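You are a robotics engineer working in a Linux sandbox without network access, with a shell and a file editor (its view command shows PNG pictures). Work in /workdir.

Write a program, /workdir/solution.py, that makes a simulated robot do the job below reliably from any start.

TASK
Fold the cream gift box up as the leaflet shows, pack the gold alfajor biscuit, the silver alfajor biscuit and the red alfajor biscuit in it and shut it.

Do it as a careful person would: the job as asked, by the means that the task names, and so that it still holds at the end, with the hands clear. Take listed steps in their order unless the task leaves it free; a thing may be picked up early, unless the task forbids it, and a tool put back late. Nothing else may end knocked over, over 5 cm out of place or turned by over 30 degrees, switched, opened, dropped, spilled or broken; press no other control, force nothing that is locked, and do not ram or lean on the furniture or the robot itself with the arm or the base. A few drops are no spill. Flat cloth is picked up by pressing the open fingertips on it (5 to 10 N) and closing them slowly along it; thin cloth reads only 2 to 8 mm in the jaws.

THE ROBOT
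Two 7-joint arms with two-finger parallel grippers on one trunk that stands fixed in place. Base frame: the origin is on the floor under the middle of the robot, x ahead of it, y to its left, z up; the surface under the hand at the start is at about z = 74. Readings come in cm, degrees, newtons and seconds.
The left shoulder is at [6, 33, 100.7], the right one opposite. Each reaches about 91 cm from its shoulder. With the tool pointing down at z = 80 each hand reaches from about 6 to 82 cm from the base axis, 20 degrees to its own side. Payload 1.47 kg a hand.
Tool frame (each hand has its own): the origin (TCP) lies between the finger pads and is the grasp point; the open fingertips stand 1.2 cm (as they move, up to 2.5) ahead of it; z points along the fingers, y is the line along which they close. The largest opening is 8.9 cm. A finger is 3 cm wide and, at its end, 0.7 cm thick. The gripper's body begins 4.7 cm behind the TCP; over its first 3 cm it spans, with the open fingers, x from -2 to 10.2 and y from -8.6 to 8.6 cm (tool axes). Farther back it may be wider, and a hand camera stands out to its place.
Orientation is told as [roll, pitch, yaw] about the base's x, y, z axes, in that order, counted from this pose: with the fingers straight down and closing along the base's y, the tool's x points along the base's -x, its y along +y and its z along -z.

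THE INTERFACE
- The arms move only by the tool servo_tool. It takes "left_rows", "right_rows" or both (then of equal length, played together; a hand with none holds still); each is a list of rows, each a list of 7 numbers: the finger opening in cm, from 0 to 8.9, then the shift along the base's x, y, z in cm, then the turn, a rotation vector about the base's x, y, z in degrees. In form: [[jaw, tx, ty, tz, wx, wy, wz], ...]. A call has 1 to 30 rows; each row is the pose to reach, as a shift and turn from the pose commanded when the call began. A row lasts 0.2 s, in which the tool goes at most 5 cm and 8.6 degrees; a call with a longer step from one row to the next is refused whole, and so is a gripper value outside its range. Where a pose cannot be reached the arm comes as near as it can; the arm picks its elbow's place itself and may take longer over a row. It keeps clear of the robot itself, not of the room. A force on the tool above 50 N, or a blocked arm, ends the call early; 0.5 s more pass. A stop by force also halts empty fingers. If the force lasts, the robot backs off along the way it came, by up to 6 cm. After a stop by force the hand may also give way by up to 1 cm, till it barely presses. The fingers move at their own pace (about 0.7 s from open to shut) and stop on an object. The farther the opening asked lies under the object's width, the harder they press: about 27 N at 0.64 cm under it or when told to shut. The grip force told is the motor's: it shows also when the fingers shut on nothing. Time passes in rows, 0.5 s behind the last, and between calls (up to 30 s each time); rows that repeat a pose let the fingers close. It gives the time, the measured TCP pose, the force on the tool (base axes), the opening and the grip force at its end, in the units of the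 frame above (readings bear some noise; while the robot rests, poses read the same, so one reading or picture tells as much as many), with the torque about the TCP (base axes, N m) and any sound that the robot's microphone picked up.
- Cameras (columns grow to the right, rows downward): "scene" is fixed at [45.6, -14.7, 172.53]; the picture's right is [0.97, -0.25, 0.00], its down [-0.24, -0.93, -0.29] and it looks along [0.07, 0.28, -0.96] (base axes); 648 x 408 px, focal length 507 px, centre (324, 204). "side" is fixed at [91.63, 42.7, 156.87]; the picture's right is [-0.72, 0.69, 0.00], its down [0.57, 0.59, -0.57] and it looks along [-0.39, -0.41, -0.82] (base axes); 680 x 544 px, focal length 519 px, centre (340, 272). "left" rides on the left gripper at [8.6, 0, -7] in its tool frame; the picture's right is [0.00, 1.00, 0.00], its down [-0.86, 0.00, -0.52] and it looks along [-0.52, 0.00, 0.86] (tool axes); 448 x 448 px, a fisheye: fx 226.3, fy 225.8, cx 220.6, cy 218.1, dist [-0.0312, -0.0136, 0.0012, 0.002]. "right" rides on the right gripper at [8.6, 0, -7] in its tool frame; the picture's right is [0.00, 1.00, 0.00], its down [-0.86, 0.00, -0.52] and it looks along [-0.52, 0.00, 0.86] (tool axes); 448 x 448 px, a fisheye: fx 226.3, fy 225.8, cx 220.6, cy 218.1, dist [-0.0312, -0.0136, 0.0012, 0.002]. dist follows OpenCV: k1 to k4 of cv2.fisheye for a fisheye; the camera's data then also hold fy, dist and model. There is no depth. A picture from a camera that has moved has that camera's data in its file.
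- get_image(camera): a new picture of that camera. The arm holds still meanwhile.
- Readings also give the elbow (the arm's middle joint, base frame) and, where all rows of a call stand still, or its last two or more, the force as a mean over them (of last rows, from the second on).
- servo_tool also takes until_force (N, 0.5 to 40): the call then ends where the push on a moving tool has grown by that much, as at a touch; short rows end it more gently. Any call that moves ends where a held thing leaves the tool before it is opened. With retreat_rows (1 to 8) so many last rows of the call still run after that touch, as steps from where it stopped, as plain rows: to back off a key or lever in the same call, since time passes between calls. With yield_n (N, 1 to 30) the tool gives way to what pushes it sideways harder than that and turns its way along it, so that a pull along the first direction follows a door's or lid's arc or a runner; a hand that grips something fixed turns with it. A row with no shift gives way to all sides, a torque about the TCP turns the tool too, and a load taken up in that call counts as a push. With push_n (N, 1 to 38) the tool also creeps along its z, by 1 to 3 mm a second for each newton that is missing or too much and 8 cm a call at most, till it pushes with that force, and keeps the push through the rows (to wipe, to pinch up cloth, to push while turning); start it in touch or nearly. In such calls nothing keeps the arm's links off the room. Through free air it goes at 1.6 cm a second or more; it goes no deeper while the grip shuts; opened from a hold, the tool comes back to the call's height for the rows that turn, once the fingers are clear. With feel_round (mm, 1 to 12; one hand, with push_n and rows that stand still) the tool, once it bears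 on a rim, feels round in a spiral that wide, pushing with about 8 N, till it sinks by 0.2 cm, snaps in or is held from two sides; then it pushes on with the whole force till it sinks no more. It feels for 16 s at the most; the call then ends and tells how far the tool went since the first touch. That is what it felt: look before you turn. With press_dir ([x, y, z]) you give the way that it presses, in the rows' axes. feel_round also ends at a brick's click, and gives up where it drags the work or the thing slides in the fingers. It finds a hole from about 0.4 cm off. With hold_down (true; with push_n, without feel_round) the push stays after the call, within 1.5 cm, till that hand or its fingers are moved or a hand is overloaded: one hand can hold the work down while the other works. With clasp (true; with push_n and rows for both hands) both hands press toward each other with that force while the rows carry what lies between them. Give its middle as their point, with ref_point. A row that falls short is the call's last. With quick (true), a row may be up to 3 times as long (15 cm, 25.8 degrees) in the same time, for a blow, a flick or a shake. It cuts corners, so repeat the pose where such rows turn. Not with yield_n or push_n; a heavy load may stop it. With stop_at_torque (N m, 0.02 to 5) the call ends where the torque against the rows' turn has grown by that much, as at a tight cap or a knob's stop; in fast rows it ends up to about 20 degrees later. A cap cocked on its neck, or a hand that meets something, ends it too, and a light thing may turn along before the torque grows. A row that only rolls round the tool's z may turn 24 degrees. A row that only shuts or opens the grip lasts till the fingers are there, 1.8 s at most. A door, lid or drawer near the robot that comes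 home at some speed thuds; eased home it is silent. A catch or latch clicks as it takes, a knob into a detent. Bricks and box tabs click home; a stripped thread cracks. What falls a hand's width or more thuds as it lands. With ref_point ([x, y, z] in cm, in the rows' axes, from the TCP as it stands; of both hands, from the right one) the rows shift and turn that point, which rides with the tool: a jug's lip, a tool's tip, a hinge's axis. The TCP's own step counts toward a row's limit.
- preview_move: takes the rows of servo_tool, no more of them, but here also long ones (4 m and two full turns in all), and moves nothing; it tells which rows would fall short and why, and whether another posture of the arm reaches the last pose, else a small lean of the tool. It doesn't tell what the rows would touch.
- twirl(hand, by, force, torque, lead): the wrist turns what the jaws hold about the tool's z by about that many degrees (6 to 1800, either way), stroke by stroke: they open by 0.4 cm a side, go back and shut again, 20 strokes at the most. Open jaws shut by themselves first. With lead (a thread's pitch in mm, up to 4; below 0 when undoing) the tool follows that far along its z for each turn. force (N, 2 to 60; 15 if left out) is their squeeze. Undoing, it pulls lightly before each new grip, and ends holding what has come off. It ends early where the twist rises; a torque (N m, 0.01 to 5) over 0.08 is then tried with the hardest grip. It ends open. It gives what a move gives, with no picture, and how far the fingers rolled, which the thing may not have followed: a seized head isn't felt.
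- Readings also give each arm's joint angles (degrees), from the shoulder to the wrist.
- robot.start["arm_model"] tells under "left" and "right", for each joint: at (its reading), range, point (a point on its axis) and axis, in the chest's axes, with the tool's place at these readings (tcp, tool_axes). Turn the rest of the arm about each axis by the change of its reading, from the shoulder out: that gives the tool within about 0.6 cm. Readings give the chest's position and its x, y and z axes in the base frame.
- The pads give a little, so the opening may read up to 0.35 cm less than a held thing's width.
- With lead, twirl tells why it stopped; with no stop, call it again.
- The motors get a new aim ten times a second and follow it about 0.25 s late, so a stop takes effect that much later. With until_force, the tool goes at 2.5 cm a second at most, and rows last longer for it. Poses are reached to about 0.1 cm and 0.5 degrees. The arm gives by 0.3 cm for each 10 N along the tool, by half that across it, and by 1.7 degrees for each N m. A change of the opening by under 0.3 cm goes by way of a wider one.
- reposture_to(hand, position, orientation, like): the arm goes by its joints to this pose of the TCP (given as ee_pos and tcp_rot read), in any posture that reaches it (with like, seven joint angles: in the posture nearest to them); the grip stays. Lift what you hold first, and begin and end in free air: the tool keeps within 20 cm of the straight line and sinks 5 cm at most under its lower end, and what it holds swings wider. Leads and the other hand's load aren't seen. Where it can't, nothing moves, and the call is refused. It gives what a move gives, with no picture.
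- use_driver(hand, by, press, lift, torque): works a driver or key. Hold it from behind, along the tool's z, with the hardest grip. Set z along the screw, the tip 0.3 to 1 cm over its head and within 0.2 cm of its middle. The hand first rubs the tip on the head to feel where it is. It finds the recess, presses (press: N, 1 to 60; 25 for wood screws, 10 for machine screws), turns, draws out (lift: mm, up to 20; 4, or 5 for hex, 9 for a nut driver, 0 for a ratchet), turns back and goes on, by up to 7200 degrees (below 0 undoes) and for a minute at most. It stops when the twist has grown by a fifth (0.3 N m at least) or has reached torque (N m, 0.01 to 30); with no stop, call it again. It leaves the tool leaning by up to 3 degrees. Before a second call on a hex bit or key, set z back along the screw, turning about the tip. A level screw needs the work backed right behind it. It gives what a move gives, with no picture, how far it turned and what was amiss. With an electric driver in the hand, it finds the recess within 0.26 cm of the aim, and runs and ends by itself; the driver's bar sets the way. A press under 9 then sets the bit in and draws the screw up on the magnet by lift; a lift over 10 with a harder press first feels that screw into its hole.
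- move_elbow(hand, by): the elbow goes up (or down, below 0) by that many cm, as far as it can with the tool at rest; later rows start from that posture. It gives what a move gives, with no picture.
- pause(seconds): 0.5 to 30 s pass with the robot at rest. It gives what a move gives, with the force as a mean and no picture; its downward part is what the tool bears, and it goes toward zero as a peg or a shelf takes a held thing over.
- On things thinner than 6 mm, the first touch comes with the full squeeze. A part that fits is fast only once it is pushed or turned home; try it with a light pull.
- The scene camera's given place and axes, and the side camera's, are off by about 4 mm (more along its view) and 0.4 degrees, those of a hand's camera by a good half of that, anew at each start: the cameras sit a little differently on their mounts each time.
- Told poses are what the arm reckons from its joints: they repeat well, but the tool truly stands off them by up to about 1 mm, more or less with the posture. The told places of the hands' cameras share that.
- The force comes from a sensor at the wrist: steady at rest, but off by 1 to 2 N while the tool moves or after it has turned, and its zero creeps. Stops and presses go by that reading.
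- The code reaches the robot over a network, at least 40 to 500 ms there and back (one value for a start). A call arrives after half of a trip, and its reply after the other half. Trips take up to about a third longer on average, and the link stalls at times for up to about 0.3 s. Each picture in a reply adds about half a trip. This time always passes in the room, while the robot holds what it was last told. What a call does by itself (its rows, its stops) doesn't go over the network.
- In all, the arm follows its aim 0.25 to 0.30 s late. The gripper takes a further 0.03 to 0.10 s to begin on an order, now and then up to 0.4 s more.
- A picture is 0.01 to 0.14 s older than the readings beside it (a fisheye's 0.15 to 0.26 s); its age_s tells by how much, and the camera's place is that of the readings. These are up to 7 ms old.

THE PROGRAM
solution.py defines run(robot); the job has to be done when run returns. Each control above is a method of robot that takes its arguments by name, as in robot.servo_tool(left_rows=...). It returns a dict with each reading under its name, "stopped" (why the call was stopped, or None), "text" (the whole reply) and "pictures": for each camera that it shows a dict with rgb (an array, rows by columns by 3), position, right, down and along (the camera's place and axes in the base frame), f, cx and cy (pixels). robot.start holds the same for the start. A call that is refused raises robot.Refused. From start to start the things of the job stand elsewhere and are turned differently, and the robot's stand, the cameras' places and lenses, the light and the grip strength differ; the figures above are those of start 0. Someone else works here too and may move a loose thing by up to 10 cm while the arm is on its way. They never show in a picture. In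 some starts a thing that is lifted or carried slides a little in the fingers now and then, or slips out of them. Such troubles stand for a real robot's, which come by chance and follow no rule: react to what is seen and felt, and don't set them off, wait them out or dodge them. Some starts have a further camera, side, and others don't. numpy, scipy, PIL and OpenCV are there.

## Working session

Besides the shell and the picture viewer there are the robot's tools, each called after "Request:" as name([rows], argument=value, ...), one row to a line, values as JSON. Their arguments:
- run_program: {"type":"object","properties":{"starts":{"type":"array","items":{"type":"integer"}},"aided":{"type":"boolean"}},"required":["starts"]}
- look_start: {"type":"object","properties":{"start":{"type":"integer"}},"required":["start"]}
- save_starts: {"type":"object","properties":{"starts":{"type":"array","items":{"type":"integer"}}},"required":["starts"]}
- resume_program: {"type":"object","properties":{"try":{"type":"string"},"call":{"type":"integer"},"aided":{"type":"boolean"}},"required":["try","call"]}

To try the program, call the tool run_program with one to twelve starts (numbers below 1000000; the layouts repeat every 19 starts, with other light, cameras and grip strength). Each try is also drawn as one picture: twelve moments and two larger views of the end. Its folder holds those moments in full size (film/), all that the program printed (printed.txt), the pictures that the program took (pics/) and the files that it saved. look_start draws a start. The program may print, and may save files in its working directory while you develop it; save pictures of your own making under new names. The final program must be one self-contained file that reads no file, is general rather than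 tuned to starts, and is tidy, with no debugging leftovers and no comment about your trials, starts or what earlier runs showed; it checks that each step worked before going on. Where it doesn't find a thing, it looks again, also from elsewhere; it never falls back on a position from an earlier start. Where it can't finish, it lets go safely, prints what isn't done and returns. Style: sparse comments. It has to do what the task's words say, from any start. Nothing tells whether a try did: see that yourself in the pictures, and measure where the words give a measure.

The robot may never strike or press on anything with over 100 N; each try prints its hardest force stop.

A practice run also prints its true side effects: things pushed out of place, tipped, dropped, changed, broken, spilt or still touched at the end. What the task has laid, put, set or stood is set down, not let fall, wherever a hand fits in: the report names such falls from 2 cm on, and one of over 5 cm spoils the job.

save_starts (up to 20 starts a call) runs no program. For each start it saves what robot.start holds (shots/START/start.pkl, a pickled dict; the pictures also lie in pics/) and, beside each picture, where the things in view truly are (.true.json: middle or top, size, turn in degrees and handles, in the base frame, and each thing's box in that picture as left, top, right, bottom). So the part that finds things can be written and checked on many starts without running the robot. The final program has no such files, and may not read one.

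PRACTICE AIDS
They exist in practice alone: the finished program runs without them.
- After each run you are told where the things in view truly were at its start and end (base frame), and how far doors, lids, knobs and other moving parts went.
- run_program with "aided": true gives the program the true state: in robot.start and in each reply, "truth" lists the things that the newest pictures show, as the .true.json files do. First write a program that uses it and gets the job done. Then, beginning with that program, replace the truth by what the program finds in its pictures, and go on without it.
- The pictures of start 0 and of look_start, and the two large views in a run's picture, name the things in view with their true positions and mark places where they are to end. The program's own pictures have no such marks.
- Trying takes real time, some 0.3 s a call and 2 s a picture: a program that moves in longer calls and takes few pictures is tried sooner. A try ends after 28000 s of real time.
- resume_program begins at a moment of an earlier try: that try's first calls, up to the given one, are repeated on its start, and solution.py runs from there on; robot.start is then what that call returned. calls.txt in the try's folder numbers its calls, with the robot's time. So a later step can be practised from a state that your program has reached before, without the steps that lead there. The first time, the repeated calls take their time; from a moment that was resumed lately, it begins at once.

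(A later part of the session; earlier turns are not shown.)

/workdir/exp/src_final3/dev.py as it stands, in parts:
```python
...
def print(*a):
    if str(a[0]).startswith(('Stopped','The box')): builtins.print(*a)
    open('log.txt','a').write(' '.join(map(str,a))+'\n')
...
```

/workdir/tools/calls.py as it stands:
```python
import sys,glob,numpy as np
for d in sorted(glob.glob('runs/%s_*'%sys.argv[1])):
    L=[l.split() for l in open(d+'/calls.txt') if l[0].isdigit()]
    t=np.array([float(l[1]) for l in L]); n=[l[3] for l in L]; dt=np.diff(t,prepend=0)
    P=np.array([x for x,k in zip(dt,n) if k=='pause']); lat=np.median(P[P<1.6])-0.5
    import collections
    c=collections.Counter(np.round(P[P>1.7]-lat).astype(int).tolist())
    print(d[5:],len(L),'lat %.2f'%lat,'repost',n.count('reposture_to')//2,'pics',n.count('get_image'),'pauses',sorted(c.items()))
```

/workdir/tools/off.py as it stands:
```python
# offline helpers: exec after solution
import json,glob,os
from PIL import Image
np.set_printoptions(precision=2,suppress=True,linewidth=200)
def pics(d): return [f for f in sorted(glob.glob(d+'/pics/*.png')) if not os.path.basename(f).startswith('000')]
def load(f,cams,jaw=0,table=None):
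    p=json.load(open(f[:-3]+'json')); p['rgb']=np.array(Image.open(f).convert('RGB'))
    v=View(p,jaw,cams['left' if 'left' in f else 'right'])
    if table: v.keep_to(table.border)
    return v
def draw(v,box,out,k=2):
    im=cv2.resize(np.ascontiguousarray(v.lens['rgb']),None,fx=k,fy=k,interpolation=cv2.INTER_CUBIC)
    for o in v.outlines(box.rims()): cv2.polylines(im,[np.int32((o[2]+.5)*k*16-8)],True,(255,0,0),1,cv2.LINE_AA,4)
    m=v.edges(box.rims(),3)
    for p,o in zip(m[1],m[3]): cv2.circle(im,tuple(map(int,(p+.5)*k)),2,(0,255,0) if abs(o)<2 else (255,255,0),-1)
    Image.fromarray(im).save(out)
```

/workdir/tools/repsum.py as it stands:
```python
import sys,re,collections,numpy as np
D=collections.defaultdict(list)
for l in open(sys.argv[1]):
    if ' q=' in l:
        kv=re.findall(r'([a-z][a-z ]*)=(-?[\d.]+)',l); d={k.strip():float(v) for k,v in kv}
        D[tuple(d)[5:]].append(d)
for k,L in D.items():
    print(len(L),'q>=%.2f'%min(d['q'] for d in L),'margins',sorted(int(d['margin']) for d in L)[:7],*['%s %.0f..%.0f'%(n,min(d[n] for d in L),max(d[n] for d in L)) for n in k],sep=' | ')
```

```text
truly, parts that move: cream gift box right front ear turns from 90 (shut) to 0 (open) degrees: -0 at the start, -7.5 to 146.1 on the way, 89.5 at the end; cream gift box right side turns from 90 (shut) to 0 (open) degrees: 0 at the start, -0.1 to 138 on the way, 89.3 at the end; cream gift box front wall turns from 90 (shut) to 0 (open) degrees: -0 at the start, -0 to 91 on the way, 89.3 at the end; cream gift box wall top turns from 90 (shut) to 0 (open) degrees: -0 at the start, -0.3 to 97.5 on the way, 91 at the end; cream gift box right back ear turns from 90 (shut) to 0 (open) degrees: 0 at the start, -7.5 to 145.9 on the way, 89.3 at the end; cream gift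 box inner wall turns from 90 (shut) to 0 (open) degrees: -0 at the start, -1.4 to 108.2 on the way, 88 at the end; cream gift box back wall turns from 90 (shut) to 0 (open) degrees: -0 at the start, -0.1 to 90.6 on the way, 87 at the end; cream gift box left front ear turns from 90 (shut) to 0 (open) degrees: -0 at the start, -9.9 to 148.9 on the way, 89.5 at the end
The red biscuit slipped out of the fingers.
The box is folded, packed and shut.

start 4014: the program ran to its end; ended at 1029 s after 603 calls; force stops 0; side effects: none; picture: runs/068_start4014/film.png
truly, at the start (base frame, cm): cream gift box middle [56.8, 8.8, 74.1], turned -57.0 degrees; alfajor biscuit middle [66.3, 39.1, 74.9], turned 179.0 degrees; cream gift box inside top [56.9, 8.9, 74.3], turned -57.0 degrees; alfajor biscuit middle [63.4, -11.6, 74.9], turned -172.0 degrees; alfajor biscuit middle [51.0, 41.0, 74.9], turned -53.0 degrees; cream gift box inner wall middle [46.1, 1.9, 74.1], turned to -0.0 degrees (shut 90.0, open 0.0); cream gift box wall top middle [48.1, 3.2, 74.1], turned to -0.0 degrees (shut 90.0, open 0.0); cream gift box front wall middle [50.2, 4.6, 74.1], turned to -0.0 degrees (shut 90.0, open 0.0); cream gift box right front ear middle [56.7, -5.9, 74.1], turned to -0.0 degrees (shut 90.0, open 0.0); cream gift box left front ear middle [43.4, 14.8, 74.1], turned to -0.0 degrees (shut 90.0, open 0.0); cream gift box right side middle [63.5, -1.5, 74.1], turned to 0.0 degrees (shut 90.0, open 0.0); cream gift box left side middle [50.1, 19.2, 74.1], turned to 0.0 degrees (shut 90.0, open 0.0); cream gift box back wall middle [63.4, 13.1, 74.1], turned to -0.0 degrees (shut 90.0, open 0.0); cream gift box left back ear middle [56.6, 23.4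, 74.1], turned to 0.0 degrees (shut 90.0, open 0.0); cream gift box right back ear middle [70.0, 2.8, 74.1], turned to 0.0 degrees (shut 90.0, open 0.0); cream gift box left lid wing middle [63.6, 26.6, 74.1], turned to 0.0 degrees (shut 90.0, open 0.0)
truly, at the end (base frame, cm): cream gift box middle [54.2, 0.8, 74.1], turned -1.0 degrees; alfajor biscuit middle [54.2, 1.5, 75.2], turned -92.0 degrees; cream gift box inside top [54.2, 1.0, 74.3], turned -1.0 degrees; alfajor biscuit middle [59.7, 0.8, 75.2], turned -84.0 degrees; alfajor biscuit middle [48.3, 1.4, 75.2], turned 37.0 degrees; cream gift box left back ear middle [46.6, 6.2, 76.3], turned to 89.3 degrees (shut 90.0, open 0.0); cream gift box wall top middle [54.2, -4.5, 78.5], turned to 90.4 degrees (shut 90.0, open 0.0); cream gift box back wall middle [54.3, 6.6, 76.3], turned to 87.1 degrees (shut 90.0, open 0.0); cream gift box left front ear middle [46.7, -4.5, 76.3], turned to 89.5 degrees (shut 90.0, open 0.0); cream gift box front wall middle [54.2, -4.9, 76.3], turned to 89.3 degrees (shut 90.0, open 0.0); cream gift box inner wall middle [54.2, -4.2, 76.3], turned to 88.6 degrees (shut 90.0, open 0.0); cream gift box lid flap middle [54.2, -3.7, 76.6], turned to 85.9 degrees (shut 90.0, open 0.0); cream gift box lid middle [54.2, 1.5, 78.4], turned to 93.5 degrees (shut 90.0, open 0.0); cream gift box left lid wing middle [44.6, 1.4, 76.8], turned to 92.0 degrees (shut 90.0, open 0.0); cream gift box right back ear middle [62.0, 6.1, 76.3], turned to 89.3 degrees (shut 90.0, open 0.0); cream gift box left side middle [44.1, 0.9, 76.3], turned to 89.4 degrees (shut 90.0, open 0.0)
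truly, parts that move: cream gift box inner wall turns from 90 (shut) to 0 (open) degrees: -0 at the start, -1.3 to 110.2 on the way, 88.6 at the end; cream gift box wall top turns from 90 (shut) to 0 (open) degrees: -0 at the start, -0.5 to 99.1 on the way, 90.4 at the end; cream gift box front wall turns from 90 (shut) to 0 (open) degrees: -0 at the start, -0 to 91.3 on the way, 89.3 at the end; cream gift box right front ear turns from 90 (shut) to 0 (open) degrees: -0 at the start, -9 to 147.6 on the way, 89.5 at the end; cream gift box left front ear turns from 90 (shut) to 0 (open) degrees: -0 at the start, -6.5 to 147.5 on the way, 89.5 at the end; cream gift box right side turns from 90 (shut) to 0 (open) degrees: 0 at the start, -0.1 to 138.7 on the way, 89.2 at the end; cream gift box left side turns from 90 (shut) to 0 (open) degrees: 0 at the start, 0 to 137.5 on the way, 89.4 at the end; cream gift box back wall turns from 90 (shut) to 0 (open) degrees: -0 at the start, -0.1 to 90.6 on the way, 87.1 at the end
The box is folded, packed and shut.
```

```bash
cd /workdir
python3 tools/calls.py 068 | awk '{print $1,$2,$10,$11}' | tr '\n' ';'; echo
cat > tools/slips.py <<'E'
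import sys,glob,numpy as np
# a fetch without the set-down call: image(s), 6 servo calls, pause, image
for d in sorted(sum((glob.glob('runs/%s_*'%r) for r in sys.argv[1:]),[])):
    if 'slipped' not in open(d+'/printed.txt').read(): continue
    L=[l.split() for l in open(d+'/calls.txt') if l[0].isdigit()]
    t=np.array([float(l[1]) for l in L]); dt=np.diff(t,prepend=0); s=''.join(l[3][0] for l in L)
    import re
    print(d[5:])
    for m in re.finditer(r'(?<=g)s{7,8}(?=pg[^g])',s): print('  ',m.start()+1,'%.0fs'%t[m.start()],dt[m.start():m.end()].round(1),'SLIP' if m.end()-m.start()==7 else '')
E
python3 tools/slips.py 067 068
export OMP_NUM_THREADS=1 OPENBLAS_NUM_THREADS=1; python3 tools/replay.py solution.py runs/068* > /tmp/rep_new.txt; grep -c DONE /tmp/rep_new.txt; python3 tools/repsum.py /tmp/rep_new.txt | grep "ear\|lid\|front wall"
```

```text
068_start3016 578 [(2, 7),;068_start4009 606 [(2, 7),;068_start4010 606 [(2, 7),;068_start4011 639 [(2, 7),;068_start4012 622 [(2, 7),;068_start4013 640 [(2, 8),;068_start4014 603 [(2, 7),;068_start4015 649 [(2, 7),;068_start4018 631 [(2, 7),;068_start4020 611 [(2, 7),;068_start4023 580 [(2, 7),;068_start4026 663 [(2, 7),;
067_start3018
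   25 34s [0.8 2.6 1.6 2.5 1.6 1.4 1.4] SLIP
   56 76s [1.  2.6 1.6 2.1 1.6 1.3 1.4] SLIP
   481 761s [0.8 2.6 1.6 5.2 2.3 1.4 1.4] SLIP
   503 792s [0.8 2.6 2.1 4.9 2.4 1.4 1.4] SLIP
   542 848s [0.9 2.6 1.8 2.3 1.5 1.4 1.4] SLIP
   560 871s [0.8 2.6 1.7 3.8 2.4 1.4 1.3] SLIP
067_start3020
   25 35s [0.9 2.7 1.4 2.7 1.7 1.4 1.4] SLIP
   449 747s [1.  2.6 2.2 5.3 2.4 1.5 1.4] SLIP
   489 805s [1.1 2.7 1.8 2.5 1.6 1.5 1.5] SLIP
   507 830s [1.  2.7 1.8 3.9 2.5 1.4 1.6] SLIP
   542 883s [1.  2.7 1.4 2.5 1.7 1.4 1.5] SLIP
   560 908s [0.9 2.7 1.6 3.9 2.6 1.5 1.4] SLIP
067_start3024
   25 35s [0.9 2.6 1.6 3.5 2.4 1.4 1.4] SLIP
   470 768s [0.9 2.6 1.4 3.8 2.4 1.4 1.5] SLIP
   517 826s [0.9 2.6 1.6 4.  2.4 1.4 1.4] SLIP
   537 857s [0.9 2.8 1.6 3.6 1.6 1.4 1.4] SLIP
   555 882s [0.8 2.6 1.7 3.8 2.4 1.4 1.6] SLIP
   579 917s [0.9 2.6 1.6 2.6 1.6 1.4 1.4] SLIP
   597 941s [1.  2.6 1.4 3.8 2.4 1.4 1.6] SLIP
068_start4009
   25 40s [1.3 2.8 1.8 2.9 1.8 1.7 1.6] SLIP
   446 838s [1.3 2.8 1.6 3.9 1.8 1.6 1.7] SLIP
   464 865s [1.2 2.8 1.8 4.3 2.6 1.6 1.7] SLIP
   486 902s [1.2 2.9 1.6 5.2 2.7 1.6 1.6] SLIP
   537 984s [1.2 2.9 1.6 4.3 2.7 1.7 1.6] SLIP
068_start4011
   25 39s [1.1 2.8 1.8 1.7 1.9 1.5 1.6] SLIP
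   41 64s [1.1 2.8 1.5 1.6 1.8 1.6 1.6] SLIP
   465 836s [1.1 2.8 1.8 5.8 2.6 1.6 1.6] SLIP
   485 870s [1.3 2.8 1.9 3.2 1.9 1.6 1.6] SLIP
   503 897s [1.1 2.8 1.8 4.  2.6 1.6 1.6] SLIP
   523 931s [1.2 2.8 1.8 3.  1.9 1.5 1.6] SLIP
   570 1002s [1.1 2.8 1.5 4.1 2.6 1.6 1.5] SLIP
068_start4013
   40 58s [1.1 2.6 1.7 1.8 1.7 1.4 1.5] SLIP
   56 80s [1.  2.6 1.6 1.3 1.6 1.5 1.4] SLIP
   511 849s [0.9 2.7 1.4 5.2 2.5 1.4 1.4] SLIP
   531 880s [1.1 2.7 1.6 4.3 1.6 1.4 1.5] SLIP
   549 908s [0.9 2.7 1.4 4.  2.4 1.5 1.4] SLIP
   571 940s [1.1 2.7 1.6 5.8 2.5 1.4 1.4] SLIP
068_start4020
   40 64s [1.4 2.8 1.8 2.4 1.8 1.5 1.6] SLIP
   466 856s [1.1 2.8 1.8 5.4 2.7 1.6 1.6] SLIP
   486 892s [1.1 2.8 2.  4.2 1.8 1.6 1.6] SLIP
   504 921s [1.1 2.8 2.3 4.  2.6 1.6 1.6] SLIP
   524 956s [1.2 3.6 1.6 3.4 2.  1.5 1.6] SLIP
   542 985s [1.1 2.8 1.8 4.  2.6 1.6 1.6] SLIP
11
12 | q>=0.96 | margins | [9999, 9999, 9999, 9999, 9999, 9999, 9999] | right side 75..78 | right front ear 81..85 | right back ear 84..89
12 | q>=0.97 | margins | [175, 9999, 9999, 9999, 9999, 9999, 9999] | left side 74..80 | left front ear 79..86 | left back ear 84..89
11 | q>=0.98 | margins | [21, 27, 28, 39, 42, 48, 48] | front wall 85..90 | wall top 34..102 | inner wall 90..91 | left side 86..99 | right side 88..90
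11 | q>=0.99 | margins | [177, 251, 742, 825, 837, 883, 894] | back wall 80..87 | lid 94..120 | flap 59..89
```

```bash
cd /workdir && cmp solution.py exp/solution_final3.py && echo same && wc solution.py && grep -nE "open\(|truth|imwrite|np\.save|pickle|TODO|debug" solution.py | head; grep -c "#" solution.py; python3 -m pyflakes solution.py 2>&1 | head; ls runs | tail -15
```

```text
same
 1335  7750 64356 solution.py
17
python3.13: No module named pyflakes
067_start3023
067_start3024
067_start3025
068_start3016
068_start4009
068_start4010
068_start4011
068_start4012
068_start4013
068_start4014
068_start4015
068_start4018
068_start4020
068_start4023
068_start4026
```

Request:
run_program(starts=[4016,4017,4019,4021,4022,4024,4025,4027,4028,4029,4030,4031])

```text
start 4016: the program ran to its end; ended at 1189 s after 639 calls; force stops 0; side effects: none; picture: runs/069_start4016/film.png
truly, at the start (base frame, cm): cream gift box middle [53.2, -6.8, 74.1], turned -128.0 degrees; alfajor biscuit middle [54.1, 15.2, 74.9], turned -41.0 degrees; cream gift box inside top [53.3, -6.9, 74.3], turned -128.0 degrees; alfajor biscuit middle [65.0, -33.4, 74.9], turned 150.0 degrees; alfajor biscuit middle [66.1, 31.3, 74.9], turned 178.0 degrees; cream gift box right side middle [45.6, -16.5, 74.1], turned to 0.0 degrees (shut 90.0, open 0.0); cream gift box right back ear middle [51.7, -21.2, 74.1], turned to 0.0 degrees (shut 90.0, open 0.0); cream gift box back wall middle [59.3, -11.6, 74.1], turned to -0.0 degrees (shut 90.0, open 0.0); cream gift box right front ear middle [39.3, -11.5, 74.1], turned to -0.0 degrees (shut 90.0, open 0.0); cream gift box right lid wing middle [58.4, -25.1, 74.1], turned to 0.0 degrees (shut 90.0, open 0.0);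 cream gift box front wall middle [47.0, -1.9, 74.1], turned to -0.0 degrees (shut 90.0, open 0.0); cream gift box lid middle [65.1, -16.0, 74.1], turned to -0.0 degrees (shut 90.0, open 0.0); cream gift box wall top middle [45.0, -0.4, 74.1], turned to -0.0 degrees (shut 90.0, open 0.0); cream gift box inner wall middle [43.1, 1.1, 74.1], turned to -0.0 degrees (shut 90.0, open 0.0); cream gift box lid flap middle [70.5, -20.2, 74.1], turned to 0.0 degrees (shut 90.0, open 0.0); cream gift box left front ear middle [54.4, 7.9, 74.1], turned to -0.0 degrees (shut 90.0, open 0.0)
truly, at the end (base frame, cm): cream gift box middle [54.1, 1.1, 74.1], turned 0.0 degrees; alfajor biscuit middle [54.1, 1.7, 75.2], turned 49.0 degrees; cream gift box inside top [54.1, 1.2, 74.3], turned 0.0 degrees; alfajor biscuit middle [59.6, 0.9, 75.2], turned -121.0 degrees; alfajor biscuit middle [48.1, 1.5, 75.2], turned -92.0 degrees; cream gift box left back ear middle [46.4, 6.5, 76.3], turned to 89.3 degrees (shut 90.0, open 0.0); cream gift box back wall middle [54.2, 6.8, 76.3], turned to 87.0 degrees (shut 90.0, open 0.0); cream gift box wall top middle [54.1, -4.3, 78.5], turned to 89.4 degrees (shut 90.0, open 0.0); cream gift box left front ear middle [46.7, -4.2, 76.3], turned to 89.5 degrees (shut 90.0, open 0.0); cream gift box front wall middle [54.1, -4.6, 76.3], turned to 89.3 degrees (shut 90.0, open 0.0); cream gift box inner wall middle [54.1, -3.9, 76.4], turned to 89.7 degrees (shut 90.0, open 0.0); cream gift box lid flap middle [54.1, -3.5, 76.7], turned to 86.4 degrees (shut 90.0, open 0.0); cream gift box lid middle [54.2, 1.8, 78.4], turned to 93.0 degrees (shut 90.0, open 0.0); cream gift box left lid wing middle [44.5, 1.6, 76.9], turned to 91.6 degrees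 (shut 90.0, open 0.0); cream gift box right back ear middle [61.9, 6.4, 76.3], turned to 89.3 degrees (shut 90.0, open 0.0); cream gift box left side middle [44.0, 1.1, 76.3], turned to 89.5 degrees (shut 90.0, open 0.0)
truly, parts that move: cream gift box right side turns from 90 (shut) to 0 (open) degrees: 0 at the start, 0 to 138.9 on the way, 89.1 at the end; cream gift box right back ear turns from 90 (shut) to 0 (open) degrees: 0 at the start, -9.5 to 145.5 on the way, 89.3 at the end; cream gift box back wall turns from 90 (shut) to 0 (open) degrees: -0 at the start, -0.1 to 90.6 on the way, 87 at the end; cream gift box right front ear turns from 90 (shut) to 0 (open) degrees: -0 at the start, -9.5 to 143.9 on the way, 89.5 at the end; cream gift box right lid wing turns from 90 (shut) to 0 (open) degrees: 0 at the start, 0 to 158.9 on the way, 94.2 at the end; cream gift box front wall turns from 90 (shut) to 0 (open) degrees: -0 at the start, -0 to 91 on the way, 89.3 at the end; cream gift box lid turns from 90 (shut) to 0 (open) degrees: -0 at the start, -0.2 to 93 on the way, 93 at the end; cream gift box wall top turns from 90 (shut) to 0 (open) degrees: -0 at the start, -0.5 to 98.3 on the way, 89.4 at the end
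The box is folded, packed and shut.

start 4017: the program ran to its end; ended at 1102 s after 628 calls; force stops 0; side effects: none; picture: runs/069_start4017/film.png
truly, at the start (base frame, cm): cream gift box middle [61.7, -1.0, 74.1], turned 122.0 degrees; alfajor biscuit middle [40.0, 17.4, 74.9], turned 163.0 degrees; cream gift box inside top [61.6, -1.1, 74.3], turned 122.0 degrees; alfajor biscuit middle [56.7, -37.1, 74.9], turned 101.0 degrees; alfajor biscuit middle [59.2, 20.4, 74.9], turned 54.0 degrees; cream gift box lid flap middle [43.1, -12.8, 74.1], turned to 0.0 degrees (shut 90.0, open 0.0); cream gift box left lid wing middle [54.7, -18.8, 74.1], turned to 0.0 degrees (shut 90.0, open 0.0); cream gift box lid middle [48.9, -9.1, 74.1], turned to -0.0 degrees (shut 90.0, open 0.0); cream gift box left back ear middle [61.7, -15.6, 74.1], turned to 0.0 degrees (shut 90.0, open 0.0); cream gift box right lid wing middle [42.7, 0.2, 74.1], turned to 0.0 degrees (shut 90.0, open 0.0); cream gift box back wall middle [55.1, -5.2, 74.1], turned to -0.0 degrees (shut 90.0, open 0.0); cream gift box right back ear middle [48.6, 5.2, 74.1], turned to 0.0 degrees (shut 90.0, open 0.0); cream gift box right side middle [55.1, 9.4, 74.1], turned to 0.0 degrees (shut 90.0, open 0.0); cream gift box left side middle [68.3, -11.4, 74.1], turned to 0.0 degrees (shut 90.0, open 0.0); cream gift box right front ear middle [61.9, 13.7, 74.1], turned to -0.0 degrees (shut 90.0, open 0.0)
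truly, at the end (base frame, cm): cream gift box middle [54.1, 0.7, 74.1], turned -1.0 degrees; alfajor biscuit middle [54.2, 1.3, 75.2], turned -107.0 degrees; cream gift box inside top [54.1, 0.9, 74.3], turned -1.0 degrees; alfajor biscuit middle [59.7, 0.7, 75.2], turned -171.0 degrees; alfajor biscuit middle [48.2, 1.3, 75.2], turned 143.0 degrees; cream gift box left back ear middle [46.4, 6.2, 76.3], turned to 89.3 degrees (shut 90.0, open 0.0); cream gift box wall top middle [54.0, -4.6, 78.5], turned to 90.4 degrees (shut 90.0, open 0.0); cream gift box back wall middle [54.2, 6.5, 76.3], turned to 87.0 degrees (shut 90.0, open 0.0); cream gift box left front ear middle [46.6, -4.5, 76.3], turned to 89.5 degrees (shut 90.0, open 0.0); cream gift box front wall middle [54.0, -4.9, 76.3], turned to 89.3 degrees (shut 90.0, open 0.0); cream gift box inner wall middle [54.0, -4.2, 76.3], turned to 88.7 degrees (shut 90.0, open 0.0); cream gift box lid flap middle [54.1, -3.8, 76.7], turned to 86.5 degrees (shut 90.0, open 0.0); cream gift box lid middle [54.1, 1.5, 78.5], turned to 92.9 degrees (shut 90.0, open 0.0); cream gift box left lid wing middle [44.5, 1.3, 76.9], turned to 93.6 degrees (shut 90.0, open 0.0); cream gift box right back ear middle [61.9, 6.0, 76.3], turned to 89.3 degrees (shut 90.0, open 0.0); cream gift box right front ear middle [61.5, -4.7, 76.3], turned to 89.5 degrees (shut 90.0, open 0.0)
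truly, parts that move: cream gift box lid flap turns from 90 (shut) to 0 (open) degrees: 0 at the start, 0 to 105.5 on the way, 86.5 at the end; cream gift box left lid wing turns from 90 (shut) to 0 (open) degrees: 0 at the start, 0 to 159.2 on the way, 93.6 at the end; cream gift box lid turns from 90 (shut) to 0 (open) degrees: -0 at the start, -0.1 to 92.9 on the way, 92.9 at the end; cream gift box left back ear turns from 90 (shut) to 0 (open) degrees: 0 at the start, -8.7 to 145 on the way, 89.3 at the end; cream gift box right lid wing turns from 90 (shut) to 0 (open) degrees: 0 at the start, -0.1 to 159 on the way, 93.4 at the end; cream gift box back wall turns from 90 (shut) to 0 (open) degrees: -0 at the start, -0.2 to 90.6 on the way, 87 at the end; cream gift box right back ear turns from 90 (shut) to 0 (open) degrees: 0 at the start, -8.4 to 146.2 on the way, 89.3 at the end; cream gift box right side turns from 90 (shut) to 0 (open) degrees: 0 at the start, -0.2 to 138.4 on the way, 89.2 at the end
The box is folded, packed and shut.

start 4019: the program ran to its end; ended at 1002 s after 635 calls; force stops 0; side effects: none; picture: runs/069_start4019/film.png
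truly, at the start (base frame, cm): cream gift box middle [67.8, 1.4, 74.1], turned 137.0 degrees; alfajor biscuit middle [59.7, 26.2, 74.9], turned 72.0 degrees; cream gift box inside top [67.7, 1.3, 74.3], turned 137.0 degrees; alfajor biscuit middle [46.9, -27.2, 74.9], turned -15.0 degrees; alfajor biscuit middle [73.6, 25.6, 74.9], turned 73.0 degrees; cream gift box right back ear middle [53.5, 4.2, 74.1], turned to 0.0 degrees (shut 90.0, open 0.0); cream gift box right side middle [58.8, 9.9, 74.1], turned to 0.0 degrees (shut 90.0, open 0.0); cream gift box right lid wing middle [49.0, -2.0, 74.1], turned to 0.0 degrees (shut 90.0, open 0.0); cream gift box lid flap middle [52.7, -14.6, 74.1], turned to 0.0 degrees (shut 90.0, open 0.0); cream gift box right front ear middle [64.4, 15.7, 74.1], turned to -0.0 degrees (shut 90.0, open 0.0); cream gift box lid middle [57.4, -9.6, 74.1], turned to -0.0 degrees (shut 90.0, open 0.0); cream gift box back wall middle [62.4, -4.3, 74.1], turned to -0.0 degrees (shut 90.0, open 0.0); cream gift box left lid wing middle [65.4, -17.5, 74.1], turned to 0.0 degrees (shut 90.0, open 0.0); cream gift box front wall middle [73.2, 7.1, 74.1], turned to -0.0 degrees (shut 90.0, open 0.0); cream gift box wall top middle [74.9, 8.9, 74.1], turned to -0.0 degrees (shut 90.0, open 0.0); cream gift box left back ear middle [71.4, -12.7, 74.1], turned to 0.0 degrees (shut 90.0, open 0.0)
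truly, at the end (base frame, cm): cream gift box middle [54.2, 0.8, 74.1], turned -1.0 degrees; alfajor biscuit middle [54.4, 1.3, 75.2], turned 162.0 degrees; cream gift box inside top [54.2, 1.0, 74.3], turned -1.0 degrees; alfajor biscuit middle [59.7, 0.6, 75.2], turned 73.0 degrees; alfajor biscuit middle [48.3, 1.3, 75.2], turned 162.0 degrees; cream gift box left back ear middle [46.5, 6.2, 76.3], turned to 89.3 degrees (shut 90.0, open 0.0); cream gift box back wall middle [54.2, 6.6, 76.3], turned to 87.0 degrees (shut 90.0, open 0.0); cream gift box wall top middle [54.1, -4.5, 78.5], turned to 89.4 degrees (shut 90.0, open 0.0); cream gift box left front ear middle [46.7, -4.4, 76.3], turned to 89.5 degrees (shut 90.0, open 0.0); cream gift box front wall middle [54.1, -4.9, 76.3], turned to 89.3 degrees (shut 90.0, open 0.0); cream gift box inner wall middle [54.1, -4.1, 76.4], turned to 89.7 degrees (shut 90.0, open 0.0); cream gift box lid flap middle [54.1, -3.7, 76.7], turned to 86.5 degrees (shut 90.0, open 0.0); cream gift box lid middle [54.2, 1.5, 78.5], turned to 92.9 degrees (shut 90.0, open 0.0); cream gift box left lid wing middle [44.5, 1.4, 76.9], turned to 91.8 degrees (shut 90.0, open 0.0); cream gift box right back ear middle [62.0, 6.1, 76.3], turned to 89.3 degrees (shut 90.0, open 0.0); cream gift box left side middle [44.0, 0.9, 76.3], turned to 89.5 degrees (shut 90.0, open 0.0)
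truly, parts that move: cream gift box right back ear turns from 90 (shut) to 0 (open) degrees: 0 at the start, -7.7 to 147.5 on the way, 89.3 at the end; cream gift box right side turns from 90 (shut) to 0 (open) degrees: 0 at the start, 0 to 138.1 on the way, 89.1 at the end; cream gift box right lid wing turns from 90 (shut) to 0 (open) degrees: 0 at the start, -0.1 to 158.8 on the way, 93.7 at the end; cream gift box lid flap turns from 90 (shut) to 0 (open) degrees: 0 at the start, -0.1 to 105.2 on the way, 86.5 at the end; cream gift box right front ear turns from 90 (shut) to 0 (open) degrees: -0 at the start, -7.7 to 146.4 on the way, 89.5 at the end; cream gift box lid turns from 90 (shut) to 0 (open) degrees: -0 at the start, -0.2 to 92.9 on the way, 92.9 at the end; cream gift box back wall turns from 90 (shut) to 0 (open) degrees: -0 at the start, -0.1 to 90.6 on the way, 87 at the end; cream gift box left lid wing turns from 90 (shut) to 0 (open) degrees: 0 at the start, 0 to 156.7 on the way, 91.8 at the end
The box is folded, packed and shut.

start 4021: the program ran to its end; ended at 1184 s after 631 calls; force stops 0; side effects: none; picture: runs/069_start4021/film.png
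truly, at the start (base frame, cm): cream gift box middle [53.7, -4.5, 74.1], turned 161.0 degrees; alfajor biscuit middle [52.9, 27.0, 74.9], turned 148.0 degrees; cream gift box inside top [53.7, -4.7, 74.3], turned 161.0 degrees; alfajor biscuit middle [56.8, -33.7, 74.9], turned 89.0 degrees; alfajor biscuit middle [58.7, 18.1, 74.9], turned 4.0 degrees; cream gift box right lid wing middle [38.1, -15.3, 74.1], turned to 0.0 degrees (shut 90.0, open 0.0); cream gift box lid middle [48.8, -18.8, 74.1], turned to -0.0 degrees (shut 90.0, open 0.0); cream gift box lid flap middle [46.5, -25.3, 74.1], turned to 0.0 degrees (shut 90.0, open 0.0); cream gift box right front ear middle [44.8, 7.1, 74.1], turned to -0.0 degrees (shut 90.0, open 0.0); cream gift box back wall middle [51.2, -11.9, 74.1], turned to -0.0 degrees (shut 90.0, open 0.0); cream gift box right back ear middle [39.6, -7.8, 74.1], turned to 0.0 degrees (shut 90.0, open 0.0); cream gift box left lid wing middle [59.3, -22.7, 74.1], turned to 0.0 degrees (shut 90.0, open 0.0); cream gift box right side middle [42.1, -0.5, 74.1], turned to 0.0 degrees (shut 90.0, open 0.0); cream gift box inner wall middle [57.9, 7.6, 74.1], turned to -0.0 degrees (shut 90.0, open 0.0); cream gift box wall top middle [57.1, 5.3, 74.1], turned to -0.0 degrees (shut 90.0, open 0.0); cream gift box front wall middle [56.3, 2.9, 74.1], turned to -0.0 degrees (shut 90.0, open 0.0)
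truly, at the end (base frame, cm): cream gift box middle [54.1, 1.1, 74.1], turned 0.0 degrees; alfajor biscuit middle [54.0, 1.7, 75.2], turned -121.0 degrees; cream gift box inside top [54.1, 1.3, 74.3], turned 0.0 degrees; alfajor biscuit middle [59.8, 1.0, 75.2], turned 178.0 degrees; alfajor biscuit middle [48.0, 1.5, 75.2], turned 95.0 degrees; cream gift box left back ear middle [46.3, 6.5, 76.3], turned to 89.3 degrees (shut 90.0, open 0.0); cream gift box back wall middle [54.1, 6.9, 76.3], turned to 87.0 degrees (shut 90.0, open 0.0); cream gift box wall top middle [54.0, -4.3, 78.5], turned to 89.7 degrees (shut 90.0, open 0.0); cream gift box left front ear middle [46.6, -4.2, 76.3], turned to 89.5 degrees (shut 90.0, open 0.0); cream gift box front wall middle [54.0, -4.6, 76.3], turned to 89.3 degrees (shut 90.0, open 0.0); cream gift box inner wall middle [54.0, -3.9, 76.3], turned to 89.3 degrees (shut 90.0, open 0.0); cream gift box lid flap middle [54.0, -3.4, 76.8], turned to 86.6 degrees (shut 90.0, open 0.0); cream gift box lid middle [54.1, 1.8, 78.5], turned to 92.8 degrees (shut 90.0, open 0.0); cream gift box right back ear middle [61.8, 6.4, 76.3], turned to 89.3 degrees (shut 90.0, open 0.0); cream gift box left lid wing middle [44.5, 1.6, 76.9], turned to 94.0 degrees (shut 90.0, open 0.0); cream gift box left side middle [43.9, 1.1, 76.3], turned to 89.7 degrees (shut 90.0, open 0.0)
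truly, parts that move: cream gift box right lid wing turns from 90 (shut) to 0 (open) degrees: 0 at the start, -0.1 to 158.7 on the way, 93.2 at the end; cream gift box lid turns from 90 (shut) to 0 (open) degrees: -0 at the start, -0.2 to 92.8 on the way, 92.8 at the end; cream gift box lid flap turns from 90 (shut) to 0 (open) degrees: 0 at the start, 0 to 105 on the way, 86.6 at the end; cream gift box right front ear turns from 90 (shut) to 0 (open) degrees: -0 at the start, -9.9 to 147.8 on the way, 89.5 at the end; cream gift box back wall turns from 90 (shut) to 0 (open) degrees: -0 at the start, -0.2 to 90.6 on the way, 87 at the end; cream gift box right back ear turns from 90 (shut) to 0 (open) degrees: 0 at the start, -9.9 to 145.8 on the way, 89.3 at the end; cream gift box left lid wing turns from 90 (shut) to 0 (open) degrees: 0 at the start, 0 to 159.9 on the way, 94 at the end; cream gift box right side turns from 90 (shut) to 0 (open) degrees: 0 at the start, -0.1 to 139.1 on the way, 89.1 at the end
The box is folded, packed and shut.

start 4022: the program ran to its end; ended at 1190 s after 643 calls; force stops 0; side effects: none; picture: runs/069_start4022/film.png
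truly, at the start (base frame, cm): cream gift box middle [65.9, 17.0, 74.1], turned 169.0 degrees; alfajor biscuit middle [52.2, 34.5, 74.9], turned 176.0 degrees; cream gift box inside top [65.8, 16.8, 74.3], turned 169.0 degrees; alfajor biscuit middle [48.6, -7.7, 74.9], turned -1.0 degrees; alfajor biscuit middle [46.0, 18.4, 74.9], turned 132.0 degrees; cream gift box right lid wing middle [51.8, 4.1, 74.1], turned to 0.0 degrees (shut 90.0, open 0.0); cream gift box lid flap middle [61.5, -4.6, 74.1], turned to 0.0 degrees (shut 90.0, open 0.0); cream gift box right front ear middle [55.4, 27.3, 74.1], turned to -0.0 degrees (shut 90.0, open 0.0); cream gift box lid middle [62.9, 2.1, 74.1], turned to -0.0 degrees (shut 90.0, open 0.0); cream gift box right back ear middle [52.3, 11.8, 74.1], turned to 0.0 degrees (shut 90.0, open 0.0); cream gift box right side middle [53.8, 19.4, 74.1], turned to 0.0 degrees (shut 90.0, open 0.0); cream gift box inner wall middle [68.4, 29.5, 74.1], turned to -0.0 degrees (shut 90.0, open 0.0); cream gift box wall top middle [67.9, 27.1, 74.1], turned to -0.0 degrees (shut 90.0, open 0.0); cream gift box back wall middle [64.3, 9.3, 74.1], turned to -0.0 degrees (shut 90.0, open 0.0); cream gift box front wall middle [67.4, 24.6, 74.1], turned to -0.0 degrees (shut 90.0, open 0.0); cream gift box left lid wing middle [73.8, -0.3, 74.1], turned to 0.0 degrees (shut 90.0, open 0.0)
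truly, at the end (base frame, cm): cream gift box middle [54.2, 1.0, 74.1], turned -1.0 degrees; alfajor biscuit middle [54.3, 1.7, 75.2], turned -95.0 degrees; cream gift box inside top [54.2, 1.2, 74.3], turned -1.0 degrees; alfajor biscuit middle [59.9, 0.9, 75.2], turned 83.0 degrees; alfajor biscuit middle [48.1, 1.5, 75.2], turned -139.0 degrees; cream gift box left back ear middle [46.5, 6.5, 76.3], turned to 89.3 degrees (shut 90.0, open 0.0); cream gift box back wall middle [54.2, 6.8, 76.3], turned to 87.1 degrees (shut 90.0, open 0.0); cream gift box wall top middle [54.1, -4.3, 78.5], turned to 89.6 degrees (shut 90.0, open 0.0); cream gift box left front ear middle [46.6, -4.2, 76.3], turned to 89.5 degrees (shut 90.0, open 0.0); cream gift box front wall middle [54.1, -4.7, 76.3], turned to 89.3 degrees (shut 90.0, open 0.0); cream gift box inner wall middle [54.1, -3.9, 76.3], turned to 89.5 degrees (shut 90.0, open 0.0); cream gift box lid flap middle [54.1, -3.5, 76.6], turned to 86.1 degrees (shut 90.0, open 0.0); cream gift box lid middle [54.2, 1.7, 78.4], turned to 93.4 degrees (shut 90.0, open 0.0); cream gift box left lid wing middle [44.5, 1.6, 76.9], turned to 93.0 degrees (shut 90.0, open 0.0); cream gift box right back ear middle [62.0, 6.3, 76.3], turned to 89.3 degrees (shut 90.0, open 0.0); cream gift box left side middle [44.0, 1.1, 76.3], turned to 89.7 degrees (shut 90.0, open 0.0)
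truly, parts that move: cream gift box right lid wing turns from 90 (shut) to 0 (open) degrees: 0 at the start, -0.1 to 159.5 on the way, 93.5 at the end; cream gift box lid flap turns from 90 (shut) to 0 (open) degrees: 0 at the start, -0.1 to 105.3 on the way, 86.1 at the end; cream gift box right front ear turns from 90 (shut) to 0 (open) degrees: -0 at the start, -10 to 150.7 on the way, 89.5 at the end; cream gift box lid turns from 90 (shut) to 0 (open) degrees: -0 at the start, -0.2 to 93.4 on the way, 93.4 at the end; cream gift box right back ear turns from 90 (shut) to 0 (open) degrees: 0 at the start, -10 to 148.4 on the way, 89.3 at the end; cream gift box right side turns from 90 (shut) to 0 (open) degrees: 0 at the start, 0 to 139.2 on the way, 89.1 at the end; cream gift box inner wall turns from 90 (shut) to 0 (open) degrees: -0 at the start, -1.6 to 108.1 on the way, 89.5 at the end; cream gift box wall top turns from 90 (shut) to 0 (open) degrees: -0 at the start, -0.5 to 98.5 on the way, 89.6 at the end
The box is folded, packed and shut.

start 4024: the program ran to its end; ended at 947 s after 559 calls; force stops 0; side effects: none; picture: runs/069_start4024/film.png
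truly, at the start (base frame, cm): cream gift box middle [59.9, -5.7, 74.1], turned -158.0 degrees; alfajor biscuit middle [39.6, 27.3, 74.9], turned 72.0 degrees; cream gift box inside top [60.0, -5.9, 74.3], turned -158.0 degrees; alfajor biscuit middle [44.1, -34.8, 74.9], turned -163.0 degrees; alfajor biscuit middle [50.5, 25.3, 74.9], turned 74.0 degrees; cream gift box inner wall middle [55.1, 6.1, 74.1], turned to -0.0 degrees (shut 90.0, open 0.0); cream gift box wall top middle [56.0, 3.8, 74.1], turned to -0.0 degrees (shut 90.0, open 0.0); cream gift box front wall middle [56.9, 1.5, 74.1], turned to -0.0 degrees (shut 90.0, open 0.0); cream gift box right side middle [48.5, -10.4, 74.1], turned to 0.0 degrees (shut 90.0, open 0.0); cream gift box right front ear middle [45.5, -3.0, 74.1], turned to -0.0 degrees (shut 90.0, open 0.0); cream gift box left front ear middle [68.3, 6.3, 74.1], turned to -0.0 degrees (shut 90.0, open 0.0); cream gift box right back ear middle [51.4, -17.6, 74.1], turned to 0.0 degrees (shut 90.0, open 0.0); cream gift box right lid wing middle [55.3, -24.2, 74.1], turned to 0.0 degrees (shut 90.0, open 0.0); cream gift box back wall middle [62.8, -13.0, 74.1], turned to -0.0 degrees (shut 90.0, open 0.0); cream gift box left side middle [71.3, -1.1, 74.1], turned to 0.0 degrees (shut 90.0, open 0.0); cream gift box lid middle [65.6, -19.8, 74.1], turned to -0.0 degrees (shut 90.0, open 0.0)
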